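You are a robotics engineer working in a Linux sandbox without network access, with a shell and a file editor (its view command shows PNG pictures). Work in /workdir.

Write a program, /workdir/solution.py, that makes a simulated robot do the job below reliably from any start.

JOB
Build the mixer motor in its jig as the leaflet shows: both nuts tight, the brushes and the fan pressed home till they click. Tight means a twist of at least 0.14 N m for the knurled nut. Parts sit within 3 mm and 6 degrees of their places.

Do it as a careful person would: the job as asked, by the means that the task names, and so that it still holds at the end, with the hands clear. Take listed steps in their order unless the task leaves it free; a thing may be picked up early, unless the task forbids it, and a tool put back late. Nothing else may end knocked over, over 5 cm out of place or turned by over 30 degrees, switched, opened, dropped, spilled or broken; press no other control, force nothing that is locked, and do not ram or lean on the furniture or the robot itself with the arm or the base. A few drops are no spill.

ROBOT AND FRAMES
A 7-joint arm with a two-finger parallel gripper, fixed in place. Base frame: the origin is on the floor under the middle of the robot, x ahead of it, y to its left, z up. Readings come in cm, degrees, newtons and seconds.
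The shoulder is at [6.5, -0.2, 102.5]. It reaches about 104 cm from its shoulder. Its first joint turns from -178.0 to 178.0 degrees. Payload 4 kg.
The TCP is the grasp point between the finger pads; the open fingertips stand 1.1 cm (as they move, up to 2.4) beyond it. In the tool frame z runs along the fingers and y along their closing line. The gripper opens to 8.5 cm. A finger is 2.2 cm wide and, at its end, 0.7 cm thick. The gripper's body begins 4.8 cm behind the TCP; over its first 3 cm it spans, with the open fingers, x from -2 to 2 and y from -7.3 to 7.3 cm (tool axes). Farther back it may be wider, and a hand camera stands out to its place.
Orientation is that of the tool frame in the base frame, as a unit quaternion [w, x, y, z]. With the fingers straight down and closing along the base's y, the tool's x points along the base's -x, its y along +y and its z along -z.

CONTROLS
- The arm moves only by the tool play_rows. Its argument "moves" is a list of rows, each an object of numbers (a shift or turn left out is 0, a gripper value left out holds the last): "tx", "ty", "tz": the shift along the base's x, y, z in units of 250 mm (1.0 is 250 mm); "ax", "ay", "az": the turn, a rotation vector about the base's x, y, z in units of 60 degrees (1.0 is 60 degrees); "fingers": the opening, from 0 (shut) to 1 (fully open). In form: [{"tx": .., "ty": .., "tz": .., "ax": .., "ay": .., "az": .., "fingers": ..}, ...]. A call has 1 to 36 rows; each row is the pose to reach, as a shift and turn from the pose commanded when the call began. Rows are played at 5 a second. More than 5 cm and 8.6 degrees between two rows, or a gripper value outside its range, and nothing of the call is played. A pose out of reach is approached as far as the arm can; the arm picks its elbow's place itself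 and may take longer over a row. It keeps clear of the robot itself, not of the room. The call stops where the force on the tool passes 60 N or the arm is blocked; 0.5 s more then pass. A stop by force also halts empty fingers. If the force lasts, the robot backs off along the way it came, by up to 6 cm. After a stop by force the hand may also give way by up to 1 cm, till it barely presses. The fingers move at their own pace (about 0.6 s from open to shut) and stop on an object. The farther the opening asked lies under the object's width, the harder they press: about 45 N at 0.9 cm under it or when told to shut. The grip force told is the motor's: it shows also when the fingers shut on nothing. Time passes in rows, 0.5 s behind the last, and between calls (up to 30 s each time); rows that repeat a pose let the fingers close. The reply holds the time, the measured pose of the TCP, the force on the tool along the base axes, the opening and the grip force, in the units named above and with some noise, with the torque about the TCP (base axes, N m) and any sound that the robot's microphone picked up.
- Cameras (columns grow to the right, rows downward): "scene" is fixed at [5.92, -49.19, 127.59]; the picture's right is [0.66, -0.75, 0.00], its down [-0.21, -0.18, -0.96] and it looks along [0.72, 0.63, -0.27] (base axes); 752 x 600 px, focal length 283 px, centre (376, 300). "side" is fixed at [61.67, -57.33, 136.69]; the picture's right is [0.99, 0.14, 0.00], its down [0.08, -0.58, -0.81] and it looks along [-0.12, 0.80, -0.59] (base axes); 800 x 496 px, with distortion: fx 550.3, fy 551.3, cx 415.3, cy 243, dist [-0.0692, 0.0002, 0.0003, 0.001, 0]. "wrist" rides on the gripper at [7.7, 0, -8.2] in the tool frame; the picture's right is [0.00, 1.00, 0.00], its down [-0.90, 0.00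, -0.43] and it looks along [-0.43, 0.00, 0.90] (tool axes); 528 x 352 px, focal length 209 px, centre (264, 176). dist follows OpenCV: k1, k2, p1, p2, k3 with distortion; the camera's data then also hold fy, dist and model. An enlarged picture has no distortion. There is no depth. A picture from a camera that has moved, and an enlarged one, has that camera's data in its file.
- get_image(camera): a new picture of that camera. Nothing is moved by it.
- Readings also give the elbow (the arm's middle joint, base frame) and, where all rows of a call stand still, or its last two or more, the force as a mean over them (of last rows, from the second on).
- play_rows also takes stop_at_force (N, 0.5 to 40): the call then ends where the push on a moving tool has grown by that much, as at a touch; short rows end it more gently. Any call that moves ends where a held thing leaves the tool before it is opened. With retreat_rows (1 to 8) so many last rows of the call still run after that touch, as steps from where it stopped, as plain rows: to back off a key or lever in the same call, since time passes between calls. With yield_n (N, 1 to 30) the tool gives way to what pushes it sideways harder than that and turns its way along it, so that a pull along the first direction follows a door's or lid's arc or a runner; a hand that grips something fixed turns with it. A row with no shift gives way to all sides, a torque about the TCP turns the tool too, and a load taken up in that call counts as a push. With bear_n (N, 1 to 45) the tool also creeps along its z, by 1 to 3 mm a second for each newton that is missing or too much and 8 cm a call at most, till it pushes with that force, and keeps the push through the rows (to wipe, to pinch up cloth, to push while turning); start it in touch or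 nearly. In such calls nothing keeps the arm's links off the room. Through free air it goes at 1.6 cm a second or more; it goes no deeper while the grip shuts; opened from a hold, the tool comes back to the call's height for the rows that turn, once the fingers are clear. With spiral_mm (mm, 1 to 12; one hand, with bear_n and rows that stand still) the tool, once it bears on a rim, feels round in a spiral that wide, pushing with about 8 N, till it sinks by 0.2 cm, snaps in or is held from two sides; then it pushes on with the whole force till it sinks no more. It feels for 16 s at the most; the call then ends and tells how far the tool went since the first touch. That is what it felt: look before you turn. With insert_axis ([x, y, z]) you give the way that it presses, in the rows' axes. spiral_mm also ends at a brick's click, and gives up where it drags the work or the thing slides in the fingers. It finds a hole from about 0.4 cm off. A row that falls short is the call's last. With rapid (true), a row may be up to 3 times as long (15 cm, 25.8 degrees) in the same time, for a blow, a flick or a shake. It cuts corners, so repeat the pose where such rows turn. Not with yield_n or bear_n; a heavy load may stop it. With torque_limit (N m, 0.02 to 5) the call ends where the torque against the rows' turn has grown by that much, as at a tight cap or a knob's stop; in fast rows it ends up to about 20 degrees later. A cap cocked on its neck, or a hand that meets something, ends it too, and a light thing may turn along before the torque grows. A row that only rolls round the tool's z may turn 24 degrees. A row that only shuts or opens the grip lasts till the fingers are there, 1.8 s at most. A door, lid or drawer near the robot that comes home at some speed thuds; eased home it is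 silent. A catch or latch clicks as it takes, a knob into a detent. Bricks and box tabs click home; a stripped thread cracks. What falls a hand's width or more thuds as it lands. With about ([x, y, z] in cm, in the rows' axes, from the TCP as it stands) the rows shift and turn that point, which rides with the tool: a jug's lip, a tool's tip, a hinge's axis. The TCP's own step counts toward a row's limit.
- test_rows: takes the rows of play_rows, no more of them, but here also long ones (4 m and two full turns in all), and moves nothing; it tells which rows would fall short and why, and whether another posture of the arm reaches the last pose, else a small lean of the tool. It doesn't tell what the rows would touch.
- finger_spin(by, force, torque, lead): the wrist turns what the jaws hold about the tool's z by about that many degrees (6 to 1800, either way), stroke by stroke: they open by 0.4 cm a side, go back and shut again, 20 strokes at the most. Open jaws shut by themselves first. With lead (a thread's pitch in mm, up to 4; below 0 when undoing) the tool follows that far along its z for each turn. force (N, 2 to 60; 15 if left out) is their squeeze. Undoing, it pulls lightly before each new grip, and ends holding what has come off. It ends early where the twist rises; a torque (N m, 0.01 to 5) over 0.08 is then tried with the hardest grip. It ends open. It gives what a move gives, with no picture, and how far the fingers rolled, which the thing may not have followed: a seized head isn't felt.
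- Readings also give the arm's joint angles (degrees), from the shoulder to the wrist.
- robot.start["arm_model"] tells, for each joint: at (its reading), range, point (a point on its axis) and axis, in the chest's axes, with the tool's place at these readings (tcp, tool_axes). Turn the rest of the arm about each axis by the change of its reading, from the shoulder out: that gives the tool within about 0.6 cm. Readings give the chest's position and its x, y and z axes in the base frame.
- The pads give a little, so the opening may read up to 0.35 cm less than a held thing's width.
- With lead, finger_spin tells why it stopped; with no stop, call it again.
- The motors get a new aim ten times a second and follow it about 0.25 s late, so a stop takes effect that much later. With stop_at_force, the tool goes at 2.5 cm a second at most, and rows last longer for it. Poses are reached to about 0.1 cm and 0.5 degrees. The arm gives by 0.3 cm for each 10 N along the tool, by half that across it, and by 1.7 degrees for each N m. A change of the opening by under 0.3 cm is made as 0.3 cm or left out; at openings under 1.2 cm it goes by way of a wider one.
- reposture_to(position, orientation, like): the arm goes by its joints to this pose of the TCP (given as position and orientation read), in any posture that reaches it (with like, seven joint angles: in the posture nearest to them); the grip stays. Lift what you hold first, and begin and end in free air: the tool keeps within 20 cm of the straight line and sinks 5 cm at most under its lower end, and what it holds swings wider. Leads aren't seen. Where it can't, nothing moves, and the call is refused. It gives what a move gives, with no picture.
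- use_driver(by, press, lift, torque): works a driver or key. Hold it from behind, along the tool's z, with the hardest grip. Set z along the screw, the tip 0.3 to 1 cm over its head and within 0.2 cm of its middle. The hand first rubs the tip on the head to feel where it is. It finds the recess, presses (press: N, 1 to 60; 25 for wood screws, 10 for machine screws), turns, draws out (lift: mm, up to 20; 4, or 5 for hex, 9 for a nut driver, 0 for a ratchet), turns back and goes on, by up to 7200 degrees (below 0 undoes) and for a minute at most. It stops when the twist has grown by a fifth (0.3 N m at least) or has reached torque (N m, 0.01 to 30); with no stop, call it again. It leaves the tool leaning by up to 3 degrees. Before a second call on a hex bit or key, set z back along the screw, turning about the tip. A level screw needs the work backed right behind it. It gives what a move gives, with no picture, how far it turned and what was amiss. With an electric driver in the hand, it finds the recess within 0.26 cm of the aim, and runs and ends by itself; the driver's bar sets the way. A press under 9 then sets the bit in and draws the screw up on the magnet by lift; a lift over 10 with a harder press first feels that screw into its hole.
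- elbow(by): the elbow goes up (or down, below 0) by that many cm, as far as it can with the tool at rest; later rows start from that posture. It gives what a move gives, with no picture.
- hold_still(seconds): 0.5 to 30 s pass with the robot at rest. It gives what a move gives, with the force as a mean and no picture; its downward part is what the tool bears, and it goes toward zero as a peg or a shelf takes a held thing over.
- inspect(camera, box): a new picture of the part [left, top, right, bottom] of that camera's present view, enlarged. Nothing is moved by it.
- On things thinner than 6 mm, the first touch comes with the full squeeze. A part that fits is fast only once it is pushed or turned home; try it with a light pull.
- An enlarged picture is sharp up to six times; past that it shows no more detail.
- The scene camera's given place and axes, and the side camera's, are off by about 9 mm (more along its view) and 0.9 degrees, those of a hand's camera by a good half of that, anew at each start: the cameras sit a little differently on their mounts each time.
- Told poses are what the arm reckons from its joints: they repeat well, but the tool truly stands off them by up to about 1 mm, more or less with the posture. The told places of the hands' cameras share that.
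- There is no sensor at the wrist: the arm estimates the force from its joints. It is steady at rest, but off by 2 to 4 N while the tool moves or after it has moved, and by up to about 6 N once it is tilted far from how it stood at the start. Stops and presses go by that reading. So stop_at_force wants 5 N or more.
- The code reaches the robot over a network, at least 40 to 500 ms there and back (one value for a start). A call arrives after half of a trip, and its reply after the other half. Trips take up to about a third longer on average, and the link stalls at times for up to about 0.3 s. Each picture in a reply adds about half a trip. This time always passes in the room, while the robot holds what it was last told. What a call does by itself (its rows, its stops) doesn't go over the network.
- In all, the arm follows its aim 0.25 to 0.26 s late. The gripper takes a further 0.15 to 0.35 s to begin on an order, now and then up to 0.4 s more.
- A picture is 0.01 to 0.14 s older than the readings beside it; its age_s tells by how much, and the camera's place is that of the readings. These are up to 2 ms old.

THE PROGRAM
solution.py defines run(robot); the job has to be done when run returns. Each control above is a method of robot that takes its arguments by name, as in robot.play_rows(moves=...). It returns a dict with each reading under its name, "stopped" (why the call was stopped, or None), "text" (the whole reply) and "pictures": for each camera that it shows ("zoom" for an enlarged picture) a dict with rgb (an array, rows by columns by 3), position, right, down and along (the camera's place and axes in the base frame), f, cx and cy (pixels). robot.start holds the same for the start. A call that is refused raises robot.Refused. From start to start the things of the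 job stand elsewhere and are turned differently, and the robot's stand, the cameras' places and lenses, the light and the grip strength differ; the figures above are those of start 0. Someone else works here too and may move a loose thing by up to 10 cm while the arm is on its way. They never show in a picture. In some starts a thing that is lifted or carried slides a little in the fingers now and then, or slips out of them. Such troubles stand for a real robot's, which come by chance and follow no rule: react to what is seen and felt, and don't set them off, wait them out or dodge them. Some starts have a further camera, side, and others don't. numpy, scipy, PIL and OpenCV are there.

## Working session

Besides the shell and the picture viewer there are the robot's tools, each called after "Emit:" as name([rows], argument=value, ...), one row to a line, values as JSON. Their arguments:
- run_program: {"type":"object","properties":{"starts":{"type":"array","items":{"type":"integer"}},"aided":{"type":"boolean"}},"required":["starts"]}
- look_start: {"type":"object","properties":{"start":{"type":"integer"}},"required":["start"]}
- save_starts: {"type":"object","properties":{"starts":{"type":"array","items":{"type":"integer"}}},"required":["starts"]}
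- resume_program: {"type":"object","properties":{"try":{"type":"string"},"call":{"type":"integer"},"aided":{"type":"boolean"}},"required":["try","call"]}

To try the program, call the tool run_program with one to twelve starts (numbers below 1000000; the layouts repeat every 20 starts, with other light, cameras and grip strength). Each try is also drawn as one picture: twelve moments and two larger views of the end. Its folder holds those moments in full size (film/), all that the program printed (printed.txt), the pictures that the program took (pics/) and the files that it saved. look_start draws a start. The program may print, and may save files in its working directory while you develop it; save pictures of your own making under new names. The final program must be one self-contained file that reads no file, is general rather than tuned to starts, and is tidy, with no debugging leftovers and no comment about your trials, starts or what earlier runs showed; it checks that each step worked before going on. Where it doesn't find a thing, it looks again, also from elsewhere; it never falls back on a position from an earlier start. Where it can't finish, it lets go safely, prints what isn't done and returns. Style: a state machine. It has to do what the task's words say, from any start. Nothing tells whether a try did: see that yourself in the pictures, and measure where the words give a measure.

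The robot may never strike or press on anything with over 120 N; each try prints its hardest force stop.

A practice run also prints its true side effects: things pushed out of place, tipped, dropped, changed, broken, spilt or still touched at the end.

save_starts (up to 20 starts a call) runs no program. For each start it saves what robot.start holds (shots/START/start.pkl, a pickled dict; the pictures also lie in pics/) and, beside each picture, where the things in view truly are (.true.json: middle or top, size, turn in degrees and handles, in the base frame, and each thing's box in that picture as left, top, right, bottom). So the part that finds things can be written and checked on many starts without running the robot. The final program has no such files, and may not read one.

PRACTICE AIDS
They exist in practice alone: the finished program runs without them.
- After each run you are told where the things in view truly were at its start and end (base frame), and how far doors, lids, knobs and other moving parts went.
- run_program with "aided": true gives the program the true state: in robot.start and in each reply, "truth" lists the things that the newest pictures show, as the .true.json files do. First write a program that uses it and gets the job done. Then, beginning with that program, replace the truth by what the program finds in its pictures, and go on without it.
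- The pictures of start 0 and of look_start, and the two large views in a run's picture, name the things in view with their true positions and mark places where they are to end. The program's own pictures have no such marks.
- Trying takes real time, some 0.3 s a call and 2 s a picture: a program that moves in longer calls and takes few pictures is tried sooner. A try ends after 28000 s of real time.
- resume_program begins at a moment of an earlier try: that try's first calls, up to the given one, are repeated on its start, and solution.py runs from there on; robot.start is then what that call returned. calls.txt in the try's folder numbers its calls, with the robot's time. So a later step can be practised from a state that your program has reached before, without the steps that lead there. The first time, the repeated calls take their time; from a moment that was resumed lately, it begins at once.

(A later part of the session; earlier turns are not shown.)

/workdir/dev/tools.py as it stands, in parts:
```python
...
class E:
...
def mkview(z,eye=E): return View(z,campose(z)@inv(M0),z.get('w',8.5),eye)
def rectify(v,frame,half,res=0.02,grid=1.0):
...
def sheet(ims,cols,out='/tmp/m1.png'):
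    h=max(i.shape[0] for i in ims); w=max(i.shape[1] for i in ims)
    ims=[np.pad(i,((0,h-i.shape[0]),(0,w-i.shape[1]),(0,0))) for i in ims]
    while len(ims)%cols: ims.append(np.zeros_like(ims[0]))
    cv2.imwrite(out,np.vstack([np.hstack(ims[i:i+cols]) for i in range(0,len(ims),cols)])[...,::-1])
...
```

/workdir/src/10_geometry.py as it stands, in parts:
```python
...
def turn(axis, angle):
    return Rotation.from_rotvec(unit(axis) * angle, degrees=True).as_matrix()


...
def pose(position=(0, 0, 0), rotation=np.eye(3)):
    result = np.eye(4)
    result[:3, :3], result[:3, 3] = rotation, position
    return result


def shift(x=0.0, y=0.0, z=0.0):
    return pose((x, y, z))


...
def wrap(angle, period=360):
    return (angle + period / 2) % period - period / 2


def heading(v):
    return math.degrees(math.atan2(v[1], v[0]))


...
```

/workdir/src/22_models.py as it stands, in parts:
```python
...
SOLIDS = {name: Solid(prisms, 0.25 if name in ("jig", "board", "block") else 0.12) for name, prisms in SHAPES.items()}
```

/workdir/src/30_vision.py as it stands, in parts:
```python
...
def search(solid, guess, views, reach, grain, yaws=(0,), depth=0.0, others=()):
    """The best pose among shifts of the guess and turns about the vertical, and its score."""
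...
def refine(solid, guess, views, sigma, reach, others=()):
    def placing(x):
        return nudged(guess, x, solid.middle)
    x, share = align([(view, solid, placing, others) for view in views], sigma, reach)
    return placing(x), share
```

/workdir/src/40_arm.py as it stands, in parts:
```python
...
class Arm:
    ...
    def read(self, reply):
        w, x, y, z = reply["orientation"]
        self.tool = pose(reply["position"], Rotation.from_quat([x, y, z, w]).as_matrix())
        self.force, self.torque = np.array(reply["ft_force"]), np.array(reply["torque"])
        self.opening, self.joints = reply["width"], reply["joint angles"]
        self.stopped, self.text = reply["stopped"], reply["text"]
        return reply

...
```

```bash
cd /workdir; cat dev/tools.py dev/e1.py dev/mont.py; head -c 3000 truth_all.txt
```

```text
import sys, pickle, glob, json
sys.path.insert(0,'/workdir/dev')
_src=''.join(open(f).read() for f in sorted(glob.glob('/workdir/src/*.py')))
exec(compile(_src,'all_src','exec'),globals())
np.set_printoptions(precision=3,suppress=True,linewidth=200)
M0=pose([7.557,-0.03,-8.234],np.array([[0,1,0],[-0.90265,0,-0.43037],[-0.43037,0,0.90265]]).T)
class E:
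    mount=M0.copy(); doubt=0.6
def campose(z):
    return pose(z['position'],Rotation.from_matrix(np.column_stack([z['right'],z['down'],z['along']])).as_matrix())
def mkview(z,eye=E): return View(z,campose(z)@inv(M0),z.get('w',8.5),eye)
def rectify(v,frame,half,res=0.02,grid=1.0):
    hx,hy=half
    xs=np.arange(-hx,hx,res); ys=np.arange(hy,-hy,-res)
    P=np.stack(np.meshgrid(xs,ys,[0.]),-1)[:,:,0]
    px=v.project(carry(frame,P)).astype(np.float32)
    im=cv2.remap(v.rgb,px[...,0],px[...,1],cv2.INTER_CUBIC)
    if grid:
        o=im.copy()
        for g in np.arange(-20,20,grid):
            c=(255,0,0) if abs(g)<1e-6 else (0,255,0)
            cv2.line(o,(int(round((g+hx)/res)),0),(int(round((g+hx)/res)),5000),c,1); cv2.line(o,(0,int(round((hy-g)/res))),(5000,int(round((hy-g)/res))),c,1)
        im=cv2.addWeighted(im,0.7,o,0.3,0)
    return im
def overlay(v,items,sc=1.0,others=(),crop=False):
    im=cv2.resize(v.rgb,None,fx=sc,fy=sc,interpolation=cv2.INTER_CUBIC)
    for solid,at in items:
        e=v.visible(solid,at,others)
        for u,w in (v.project(carry(at,e[:,:3]))+0.5)*sc-0.5:
            cv2.circle(im,(int(u*16),int(w*16)),10,(0,255,0),-1,cv2.LINE_AA,4)
    return im
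def sheet(ims,cols,out='/tmp/m1.png'):
    h=max(i.shape[0] for i in ims); w=max(i.shape[1] for i in ims)
    ims=[np.pad(i,((0,h-i.shape[0]),(0,w-i.shape[1]),(0,0))) for i in ims]
    while len(ims)%cols: ims.append(np.zeros_like(ims[0]))
    cv2.imwrite(out,np.vstack([np.hstack(ims[i:i+cols]) for i in range(0,len(ims),cols)])[...,::-1])
def loop_report(solid,pairs,spread=0.04):
    """per rim: outward and height correction from (view,pose) pairs"""
    for k,prism in enumerate(solid.prisms):
        for t,z in ((0,prism.z0),(1,prism.z1)):
            p,n=prism.outline(0.02); tree=cKDTree(np.c_[p+n*prism.flare*t,np.full(len(p),z)])
            trs=[]
            for v,at in pairs:
                e=v.visible(solid,at); d,i=tree.query(e[:,:3]); m=(d<0.015)&(abs(e[:,5])<0.1)
                if m.sum()<5: continue
                e=e[m]; nn=np.c_[n[i[m]],np.zeros(m.sum())]
                tc=inv(v.camera)@at; tr=Trace(v,e,tc,0.2)
                J=[]
                for dd in (nn,np.tile(Z,(len(nn),1))):
                    J.append(((v.pixels(carry(tc,e[:,:3]+1e-3*dd))-tr.origin)*tr.normal).sum(1)/1e-3)
                trs.append((tr,np.stack(J,1)))
            if not trs: continue
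            x=np.zeros(2)
            for sp in (spread,spread,spread,spread*.6,spread*.6,0.015,0.015,0.015):
                A=np.eye(2)*0.3; b=-0.3*x; W=[]
                for tr,J in trs:
                    g,w=tr.match(J@x,sp); Jc=J/tr.scale; A=A+Jc.T@(Jc*w[:,None]); b=b+Jc.T@(g*w); W.append(w)
                x=x+np.linalg.solve(A,b)
            W=np.concatenate(W); size=2*(prism.half+prism.flare*t)
            if W.mean()>0.15: print(f'  {k} {"cut" if prism.cut else "add"} at {prism.at} size {size} -> {size+2*x[0]}  z {z:.2f} -> {z+x[1]:.3f}  n={len(W)} w={W.mean():.2f}')

import pickle
def dump(v): return dict(rgb=v.rgb,f=v.f,cx=v.centre[0]+.5,cy=v.centre[1]+.5,tool=v.tool,w=v.opening)
def run(robot):
    a=Arm(robot); truth={}
    def note():
        for t in a.read(robot.hold_still(seconds=0.5)).get('truth',[]): truth[t['name'],tuple(np.round(np.array(t['centre'])/2))]=t
    def goto(p):
        s=a.polar(a.tool)
        if abs(s[5])>100 and s[5]*a.joints[6]<0: s[5]+=360*np.sign(a.joints[6])
        g=a.from_polar(p); d=np.array(p)-s
        n=int(max(abs(d[0])*s[1]/57/4,abs(d[1])/4,abs(d[2])/4,(abs(d[0]+d[5])+np.hypot(d[3],d[4]))/7.5,apart(a.tool,g)/3.5))+1
        a.play([a.from_polar(s+d*(i+1)/n) for i in range(n)])
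        print(np.round(p),np.round(a.polar(a.tool),1),np.round(a.posture(a.tool),1),a.joints,a.stopped)
    s=a.polar(a.tool); print(s,a.joints,a.posture(a.tool))
    out={'survey':[],'cal':[]}
    for b in range(95,-32,-18):
        goto([b,53,107,0,-18,0])
        for box in ([132,0,396,176],[132,164,396,340]):
            out['survey'].append(dump(a.look(box)))
            note()
    # jig by colour
    best=None
    for d in out['survey']:
        v=View(d,d['tool'],d['w'],a.eye); r,g,b=np.moveaxis(cv2.blur(v.rgb,(3,3)).astype(float)+3,-1,0)
        m=((r>1.45*b)&(g>0.68*r)&(g>1.2*b)).astype(np.uint8)
        for c in cv2.findContours(m,cv2.RETR_EXTERNAL,cv2.CHAIN_APPROX_SIMPLE)[0]:
            if cv2.contourArea(c)<4000: continue
            (x,y),(l,w),ang=cv2.minAreaRect(on_plane(v,c[:,0].astype(float),73.8)[:,:2].astype(np.float32))
            if l<w: l,w,ang=w,l,ang+90
            g0,sc=search(SOLIDS['jig'],pose([x,y,72],turn(Z,ang)),[v],1.5,0.3,[-3,0,3],1.2)
            if abs(l-15.5)<3 and abs(w-10.5)<3 and (best is None or sc>best[1]): best=(g0,sc)
    J=best[0]; print('jig',J[:3,3],heading(J[:,0]),best[1]); out['jig']=J
    pts=carry(J,SOLIDS['jig'].skin[::20]); jp=a.polar(J)
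    def view(roll,lean,height):
        R=a.from_polar([jp[0],jp[1],0,*lean,roll])[:3,:3]
        p=J[:3,3]+Z*1.8-R[:,2]*(height/-R[2,2])
        goto(a.polar(pose(p,R))); out['cal'].append(dump(a.look_at(pts,2.0)))
    for args in [(-120,(0,0),21),(-120,(0,0),36),(0,(0,0),36),(0,(0,0),21),(0,(30,0),20),(0,(-30,0),20),(0,(0,-28),20),(120,(0,0),21)]: view(*args)
    out['told']=a.eye.told; out['mounts']=a.mounts; out['truth']=list(truth.values())
    pickle.dump(out,open('survey.pkl','wb'))
import sys, cv2, numpy as np
# mont.py out cols scale files...
out,cols,sc=sys.argv[1],int(sys.argv[2]),float(sys.argv[3]); fs=sys.argv[4:]
ims=[cv2.imread(f) for f in fs]
h,w=ims[0].shape[:2]; h=int(h*sc); w=int(w*sc)
ims=[cv2.resize(i,(w,h),interpolation=cv2.INTER_CUBIC if sc>1 else cv2.INTER_AREA) for i in ims]
for i,f in zip(ims,fs): cv2.putText(i,f.split('/')[-1][:-4],(4,14),0,0.45,(0,255,255),1)
while len(ims)%cols: ims.append(np.zeros_like(ims[0]))
cv2.imwrite(out,np.vstack([np.hstack(ims[i:i+cols]) for i in range(0,len(ims),cols)]))
0 [25.29, 38.34, 101.41] [0.0, -0.001, 1.0, 0.0] [0.01, 0.01, 102.47] [62.9, 18.2, -0.3, 90.4, 0.1, 71.4, 116.9] {'scene': (283, (600, 752), [6.0, -49.0, 128.0], False), 'wrist': (209, (352, 528), [18.0, 38.0, 110.0], False), 'side': (550, (496, 800), [62.0, -57.0, 137.0], True)}
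     air baffle [43.6, 53.8, 72.8] [9.2, 6.1, 1.7] 18.0 0 [72.0, 73.7] 
     carbon brush [62.4, -4.5, 72.7] [1.4, 1.4, 3.4] -75.0 90 [72.0, 73.4] 
     carbon brush [65.5, 6.0, 72.7] [1.4, 1.4, 3.4] -93.0 90 [72.0, 73.4] 
     cooling fan [57.1, -10.6, 72.8] [5.0, 5.0, 1.6] 50.0 0 [72.0, 73.6] 
     drilled block [55.8, 55.0, 73.2] [8.0, 8.0, 2.4] -90.0 0 [72.0, 74.4] 
     field coil [53.5, 39.3, 75.6] [9.2, 5.5, 7.2] -100.0 0 [72.0, 79.2] 
     knurled nut [48.3, -12.9, 72.8] [2.0, 2.0, 1.6] 24.0 0 [72.0, 73.6] 
     knurled nut [77.9, -7.8, 72.8] [2.0, 2.0, 1.6] -47.0 0 [72.0, 73.6] 
     lower bracket [65.4, 28.6, 80.3] [9.6, 5.0, 16.7] -40.0 0 [72.0, 88.7] 
     mixer armature [45.2, 65.8, 73.8] [3.6, 3.6, 17.7] 61.0 90 [72.0, 75.6] 
     sealed bearing [48.4, 0.5, 73.7] [2.2, 2.2, 0.7] -92.0 0 [73.4, 74.1] 
     sealed bearing [48.6, 6.5, 73.7] [2.2, 2.2, 0.7] -92.0 0 [73.4, 74.1] 
     spacer sleeve [57.8, 27.0, 74.1] [1.2, 1.2, 4.2] -179.0 0 [72.0, 76.2] 
     spacer sleeve [65.8, 19.4, 74.1] [1.2, 1.2, 4.2] -167.0 0 [72.0, 76.2] 
     upper bracket [41.6, 28.5, 73.7] [9.4, 6.4, 3.5] -44.0 0 [72.0, 75.5] 
1 [16.13, 43.07, 104.96] [0.0, 0.0, 1.0, 0.0] [-0.01, 0.0, 102.48] [73.5, 18.8, -4.4, 83.1, 1.5, 78.2, 102.1] {'scene': (824, (600, 752), [50.0, -57.0, 137.0], False), 'wrist': (209, (352, 528), [9.0, 43.0, 113.0], False), 'side': (653, (496, 800), [39.0, -43.0, 205.0], True)}
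     air baffle [2.7, 63.8, 72.8] [9.2, 6.1, 1.7] -28.0 0 [72.0, 73.7] 
     carbon brush [60.2, 29.2, 72.7] [1.4, 1.4, 3.4] -71.0 90 [72.0, 73.4] 
     carbon brush [68.8, 29.4, 72.7] [1.4, 1.4, 3.4] -70.0 90 [72.0, 73.4] 
     cooling fan [53.3, 47.0, 72.8] [5.0, 5.0, 1.6] 13.0 0 [72.0, 73.6] 
     drilled block [18.2, 67.7, 73.2] [8.0, 8.0, 2.4] -45.0 0 [72.0, 74.4] 
     field coil [17.5, 49.1, 75.6] [9.2, 5.5, 7.2] 8.0 0 [72.0, 79.2] 
     knurled nut [51.1, 33.7, 72.8] [2.0, 2.0, 1.6] 4.0 0 [72.0, 73.6] 
     knurled nut [60.7, 36.2, 72.8] [2.0, 2.0, 1.6] 57.0 0 [72.0, 73.6] 
     lower bracket [32.9, 61.8, 80.3] [9.6, 5.0, 16.7] -40.0 0 [72.0, 88.7] 
     mixer armature [5.2, 72.6, 73.8] [3.6, 3.6, 17.7] 47.0 90 [72.0, 75.6] 
     sealed bearing [47.8, 29.2, 73.7] [2.2, 2.2, 0.7] -48.0 0 [73.4, 74.1] 
     sealed bearing [51.8, 24.7, 73.7] [2.2, 2.2, 0.7] -48.0 0 [73.4, 74.1] 
     spacer sleeve [33.0, 31.9, 74.1] [1.2, 1.2, 4.2] 58.0 0 [72.0, 76.2] 
     spacer sleeve [59.8, 8.8, 74.1] [1.2, 1.2, 4.2] 172.0 0 [72.0, 76.2] 
     upper bracket [43.2, 55.0, 73.7] [9.4, 6.4, 3.5] -57.0 0 [72.0, 75.5] 
2 [48.05, 25.39, 96.71] [0.0, -0.001, 1.0, 0.0] [0.01, -0.01, 102.48] [15.8, 30.7, -24.5, 83.1, 13.1, 69.0, 138.1] {'scene': (328, (600, 752), [6.0, 65.0, 143.0], False), 'wrist': (209, 
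```

```bash
cd /workdir; ls pics start0/pics runs/008_start0 runs/008_start0/pics | head -60; ls runs/00[2-7]_start0; cat shots/0/pics/000_side.true.json | head -c 1500
```

```text
pics:

runs/008_start0:
calls.txt
film
film.png
pics
printed.txt
solution.py
survey.pkl

runs/008_start0/pics:
000_scene.json
000_scene.png
000_side.json
000_side.png
000_wrist.json
000_wrist.png
002_zoom.json
002_zoom.png
005_zoom.json
005_zoom.png
008_zoom.json
008_zoom.png
010_zoom.json
010_zoom.png
014_zoom.json
014_zoom.png
016_zoom.json
016_zoom.png
020_zoom.json
020_zoom.png
022_zoom.json
022_zoom.png
025_zoom.json
025_zoom.png
028_zoom.json
028_zoom.png
031_zoom.json
031_zoom.png
033_zoom.json
033_zoom.png
037_zoom.json
037_zoom.png
039_zoom.json
039_zoom.png
043_zoom.json
043_zoom.png
045_zoom.json
045_zoom.png
049_zoom.json
049_zoom.png
051_zoom.json
051_zoom.png
054_zoom.json
054_zoom.png
056_zoom.json
056_zoom.png
058_zoom.json
058_zoom.png
runs/002_start0:
calls.txt
film
film.png
pics
printed.txt
solution.py

runs/003_start0:
calls.txt
film
film.png
pics
printed.txt
solution.py

runs/004_start0:
calls.txt
film
film.png
panel01.png
panel02.png
panel03.png
panel04.png
panel05.png
panel06.png
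panel07.png
panel08.png
panel09.png
panel10.png
panel11.png
panel12.png
panel13.png
panel14.png
pics
printed.txt
solution.py

runs/005_start0:
arm0.png
arm1.png
baffle0.png
baffle1.png
bear0.png
bear1.png
block0.png
block1.png
board0.png
board1.png
brush0.png
brush1.png
calls.txt
coil0.png
coil1.png
fan0.png
fan1.png
film
film.png
jig0.png
jig1.png
lower0.png
lower1.png
nut0.png
nut1.png
pics
printed.txt
sleeve0.png
sleeve1.png
solution.py
upper0.png
upper1.png
views.pkl

runs/006_start0:
calls.txt
f0.png
f2.5.png
f5.png
f8.5.png
film
film.png
g180_2.5.png
g180_8.5.png
g90_2.5.png
g90_8.5.png
pics
printed.txt
solution.py
views.pkl

runs/007_start0:
calls.txt
film
film.png
pics
printed.txt
solution.py
{"time_s": 0.0, "things": [{"name": "lower bracket", "centre": [65.4, 28.6, 80.3], "size": [9.6, 5.0, 16.7], "yaw": -40.0, "tilt": 0, "foot_top_z": [72.0, 88.7], "box": [472, 173, 525, 271]}, {"name": "sealed bearing", "centre": [48.6, 6.5, 73.7], "size": [2.2, 2.2, 0.7], "yaw": -92.0, "tilt": 0, "foot_top_z": [73.4, 74.1], "box": [383, 315, 397, 328]}, {"name": "mixer armature", "centre": [45.2, 65.8, 73.8], "size": [3.6, 3.6, 17.7], "yaw": 61.0, "tilt": 90, "foot_top_z": [72.0, 75.6], "box": [392, 142, 450, 165]}, {"name": "air baffle", "centre": [43.6, 53.8, 72.8], "size": [9.2, 6.1, 1.7], "yaw": 18.0, "tilt": 0, "foot_top_z": [72.0, 73.7], "box": [387, 171, 426, 190]}, {"name": "field coil", "centre": [53.5, 39.3, 75.6], "size": [9.2, 5.5, 7.2], "yaw": -100.0, "tilt": 0, "foot_top_z": [72.0, 79.2], "box": [429, 186, 457, 229]}, {"name": "upper bracket", "centre": [41.6, 28.5, 73.7], "size": [9.4, 6.4, 3.5], "yaw": -44.0, "tilt": 0, "foot_top_z": [72.0, 75.5], "box": [358, 222, 393, 255]}, {"name": "sealed bearing", "centre": [48.4, 0.5, 73.7], "size": [2.2, 2.2, 0.7], "yaw":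 -92.0, "tilt": 0, "foot_top_z": [73.4, 74.1], "box": [374, 342, 389, 356]}, {"name": "spacer sleeve", "centre": [65.8, 19.4, 74.1], "size": [1.2, 1.2, 4.2], "yaw": -167.0, "tilt": 0, "foot_top_z": [72.0, 76.2], "box": [495, 268, 504, 290]}, {"name": "spacer sleeve", "centre": [57.8, 27.0, 74.1], "size": [1.2, 1.2, 4.2], "yaw": -179.0, "tilt": 0, "foot_top_z": [72.0, 76.2], "box": [454, 239, 462, 261]}
```

View /workdir/start0/pics/000_side.png

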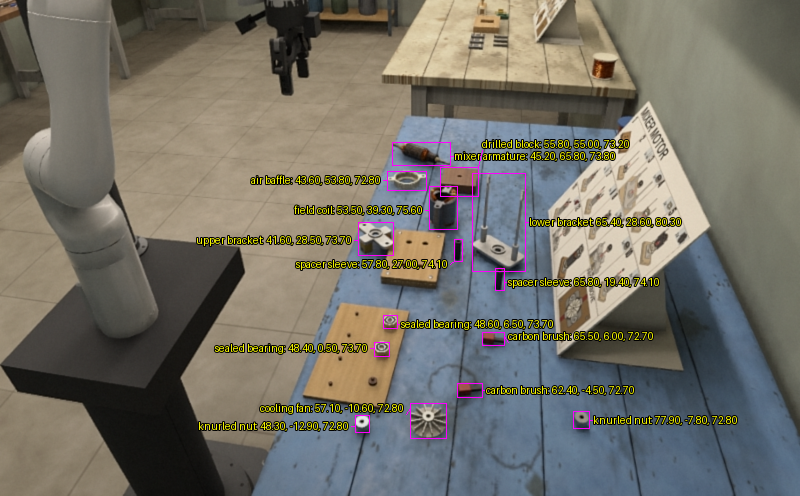

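```bash
cd /workdir; python - <<'E'
exec(open('dev/tools.py').read())
d=pickle.load(open('runs/008_start0/survey.pkl','rb'))
ims=[s['rgb'] for s in d['survey']]
print([ (s['rgb'].shape,round(s['f'])) for s in d['survey'][:2]])
col=[np.vstack([cv2.resize(ims[i],None,fx=.62,fy=.62,interpolation=cv2.INTER_AREA),cv2.resize(ims[i+1],None,fx=.62,fy=.62,interpolation=cv2.INTER_AREA)]) for i in range(0,16,2)]
sheet(col,4)
E
cd runs/005_start0; python ../../dev/mont.py /tmp/m2.png 4 0.62 arm0.png baffle0.png bear0.png board0.png brush0.png coil0.png fan0.png lower0.png nut0.png sleeve0.png upper0.png block0.png
```

```text
[((352, 528, 3), 417), ((352, 528, 3), 417)]
```

View /tmp/m1.png

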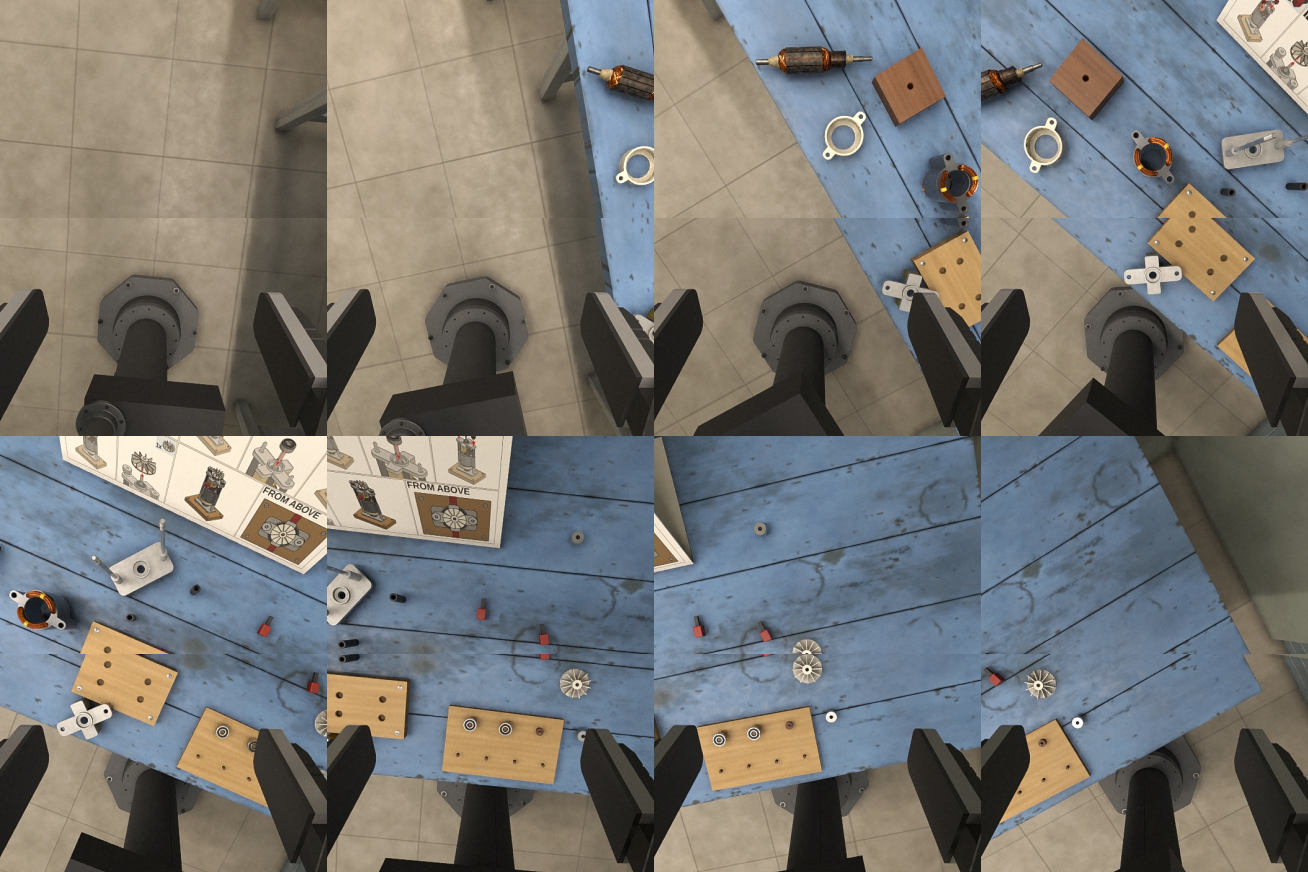

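View /tmp/m2.png

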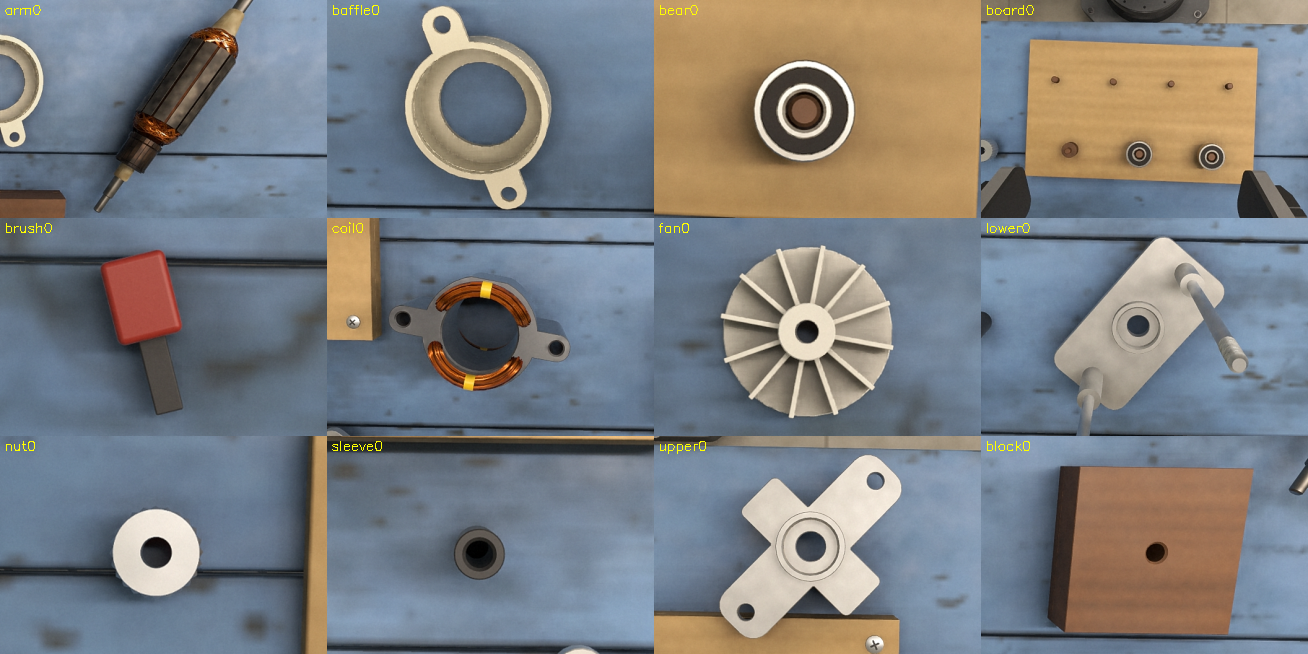

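```bash
cd /workdir; python - <<'E'
exec(open('dev/tools.py').read())
import re
E.mount=pickle.load(open('/tmp/mount0.pkl','rb')); print(type(E.mount))
V=pickle.load(open('runs/005_start0/views.pkl','rb')); print(list(V.keys()) if isinstance(V,dict) else len(V))
st=pickle.load(open('shots/0/start.pkl','rb'))
class R: start=st
a=Arm(R); print(a.shoulder,a.upper_arm,a.forearm,a.hand)
for n in range(20):
    T={}
    for f in glob.glob(f'shots/{n}/pics/*.true.json'):
        for t in json.load(open(f))['things']: T[t['name'],tuple(t['centre'])]=t
    s=''
    for (nm,c),t in T.items():
        b=heading(np.array(c)-[6.5,0,0]); d=np.hypot(c[0]-6.5,c[1])
        if nm=='mixer armature': s+=f" arm b{b:.0f} d{d:.0f} dir {wrap(t['yaw']-90-b):.0f}"
        if nm=='lower bracket': s+=f" low b{b:.0f} d{d:.0f} {wrap(t['yaw']-b,180):.0f}"
        if nm=='field coil': s+=f" coil d{d:.0f} {wrap(t['yaw']-b,180):.0f}"
        if nm=='air baffle': s+=f" baf d{d:.0f} {wrap(t['yaw']-b,180):.0f}"
        if nm=='upper bracket': s+=f" up d{d:.0f} {wrap(t['yaw']-b,180):.0f}"
        if nm=='leaflet': s+=f" leaf {t['centre']} {t['size']} {t['yaw']} {t['tilt']}"
    print(n,s)
E
```

```text
<class 'numpy.ndarray'>
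[('jig', 0), ('jig', 1), ('lower', 0), ('lower', 1), ('arm', 0), ('arm', 1), ('baffle', 0), ('baffle', 1), ('coil', 0), ('coil', 1), ('upper', 0), ('upper', 1), ('bear', 0), ('bear', 1), ('board', 0), ('board', 1), ('sleeve', 0), ('sleeve', 1), ('nut', 0), ('nut', 1), ('brush', 0), ('brush', 1), ('fan', 0), ('fan', 1), ('block', 0), ('block', 1)]
[  6.01   0.01 102.47] 42.07605613647743 31.442067362054928 30.950025848131375
0  low b26 d65 -66 arm b60 d76 dir -89 baf d65 -37 coil d61 40 up d45 -83
1  low b67 d67 73 arm b91 d73 dir -134 baf d64 59 coil d50 -69 up d66 67
2  low b89 d80 -35 arm b69 d67 dir 78 baf d67 53 coil d62 70 up d69 21
3  low b77 d62 -57 arm b63 d67 dir -78 baf d69 44 coil d77 81 up d63 -24
4  low b68 d60 5 arm b89 d74 dir 144 baf d55 -60 coil d49 44 up d40 -13
5  low b60 d70 68 arm b74 d67 dir 47 baf d58 2 coil d44 24 up d62 74
6  low b48 d68 -10 arm b63 d49 dir -44 baf d55 25 coil d70 1 up d66 -11
7  low b92 d65 -6 arm b72 d47 dir -73 baf d41 61 coil d67 78 up d64 7
8  low b28 d69 38 arm b59 d49 dir -13 baf d50 2 coil d66 22 up d69 -79
9  low b64 d75 -28 arm b65 d87 dir 68 baf d69 23 coil d73 0 up d71 3
10  low b82 d55 41 arm b67 d60 dir -133 baf d69 -35 coil d53 61 up d64 -29
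11  low b68 d58 -37 arm b52 d66 dir 11 baf d71 -3 coil d49 65 up d69 3
12  low b66 d57 10 arm b68 d72 dir 35 baf d71 -24 coil d64 83 up d42 34
13  low b43 d70 -70 arm b68 d79 dir 138 baf d54 69 coil d69 -41 up d54 66
14  low b77 d77 41 arm b69 d71 dir 34 baf d68 36 coil d59 -34 up d66 -22
15  low b71 d68 -9 arm b91 d73 dir -48 baf d65 -35 coil d47 -4 up d62 76
16  low b65 d69 15 arm b81 d65 dir -136 baf d68 -75 coil d50 -90 up d49 -36
17  low b72 d58 -80 arm b73 d86 dir -96 baf d77 -48 coil d75 -69 up d65 8
18  low b69 d56 -16 arm b55 d42 dir 52 baf d69 89 coil d71 3 up d64 53
19  low b62 d71 -32 arm b46 d68 dir -87 baf d65 -19 coil d57 -47 up d64 -39
```

```bash
cd /workdir; grep -h -i "leaflet\|board" truth_all.txt | head -8; grep -rhoi '"name": "\(leaflet\|parts board\)[^}]*}' runs/*/pics/*.json shots/*/pics/*.json | head -5; python - <<'E'
exec(open('dev/tools.py').read())
for n in (0,3,6,9):
    d=pickle.load(open(f'runs/008_start{n}/survey.pkl','rb'))
    for t in d['truth']:
        if t['name'] in('leaflet','parts board') or 'jig' in t['name']: print(n,t)
    print(n, d['jig'][:3,3], heading(d['jig'][:,0]))
E.mount=pickle.load(open('/tmp/mount0.pkl','rb'))
V=pickle.load(open('runs/005_start0/views.pkl','rb'))
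vs=[mkview(V['board',i]) for i in (0,1)]
g,s=search(SOLIDS['board'],pose([45,0.5,72],turn(Z,88)),vs,1.5,0.2,[-2,0,2]); g,s=refine(SOLIDS['board'],g,vs,[.3,.3,.1,.2,.2,2],0.3); print(g[:3,3],heading(g[:,0]),s)
ims=[rectify(v,g@shift(z=0.8),(11,7),0.035) for v in vs]
sheet(ims+[vs[1].rgb,V['bear',1]['rgb']],2)
E
```

```text
     parts board [47.1, 26.9, 73.0] [20.0, 12.0, 2.0] -34.0 0 [72.0, 74.0] 
     parts board [48.3, 32.1, 73.0] [20.0, 12.0, 2.0] -45.0 0 [72.0, 74.0] 
     parts board [50.8, 21.9, 73.0] [20.0, 12.0, 2.0] -54.0 0 [72.0, 74.0] 
     parts board [52.5, 19.6, 73.0] [20.0, 12.0, 2.0] -45.0 0 [72.0, 74.0] 
     parts board [48.3, 25.4, 73.0] [20.0, 12.0, 2.0] -55.0 0 [72.0, 74.0] 
     parts board [52.8, 21.3, 73.0] [20.0, 12.0, 2.0] -44.0 0 [72.0, 74.0] 
     parts board [52.5, 19.5, 73.0] [20.0, 12.0, 2.0] -47.0 0 [72.0, 74.0] 
     parts board [40.2, 19.8, 73.0] [20.0, 12.0, 2.0] -86.0 0 [72.0, 74.0] 
"name": "parts board", "centre": [52.8, 21.3, 73.0], "size": [20.0, 12.0, 2.0], "yaw": -44.0, "tilt": 0, "foot_top_z": [72.0, 74.0], "box": [267, 335, 368, 450]}
"name": "parts board", "centre": [52.8, 21.3, 73.0], "size": [20.0, 12.0, 2.0], "yaw": -44.0, "tilt": 0, "foot_top_z": [72.0, 74.0], "box": [444, 286, 548, 349]}
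"name": "parts board", "centre": [52.8, 21.3, 73.0], "size": [20.0, 12.0, 2.0], "yaw": -44.0, "tilt": 0, "foot_top_z": [72.0, 74.0], "box": [176, 204, 237, 279]}
"name": "parts board", "centre": [52.5, 19.5, 73.0], "size": [20.0, 12.0, 2.0], "yaw": -47.0, "tilt": 0, "foot_top_z": [72.0, 74.0], "box": [298, 371, 381, 482]}
"name": "parts board", "centre": [52.5, 19.5, 73.0], "size": [20.0, 12.0, 2.0], "yaw": -47.0, "tilt": 0, "foot_top_z": [72.0, 74.0], "box": [436, 296, 537, 353]}
0 {'name': 'leaflet', 'centre': [85.3, 25.1, 85.3], 'size': [42.0, 19.3, 26.5], 'yaw': -91.0, 'tilt': 0, 'foot_top_z': [72.0, 98.5]}
0 {'name': 'parts board', 'centre': [44.9, 0.6, 73.0], 'size': [20.0, 12.0, 2.0], 'yaw': -92.0, 'tilt': 0, 'foot_top_z': [72.0, 74.0]}
0 [49.823 23.887 71.4  ] 93.4466058909893
3 {'name': 'parts board', 'centre': [48.3, 32.1, 73.0], 'size': [20.0, 12.0, 2.0], 'yaw': -45.0, 'tilt': 0, 'foot_top_z': [72.0, 74.0]}
3 [34.99  48.786 72.   ] 134.79388809204102
6 {'name': 'parts board', 'centre': [52.5, 19.6, 73.0], 'size': [20.0, 12.0, 2.0], 'yaw': -45.0, 'tilt': 0, 'foot_top_z': [72.0, 74.0]}
6 [37.809 39.971 70.8  ] 132.27027893066403
9 {'name': 'parts board', 'centre': [58.9, 28.5, 73.0], 'size': [20.0, 12.0, 2.0], 'yaw': -45.0, 'tilt': 0, 'foot_top_z': [72.0, 74.0]}
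9 [44.829 45.83  70.8  ] 135.18228912353516
[44.927  0.711 72.038] 88.45317669178102 0.8125649183885172
```

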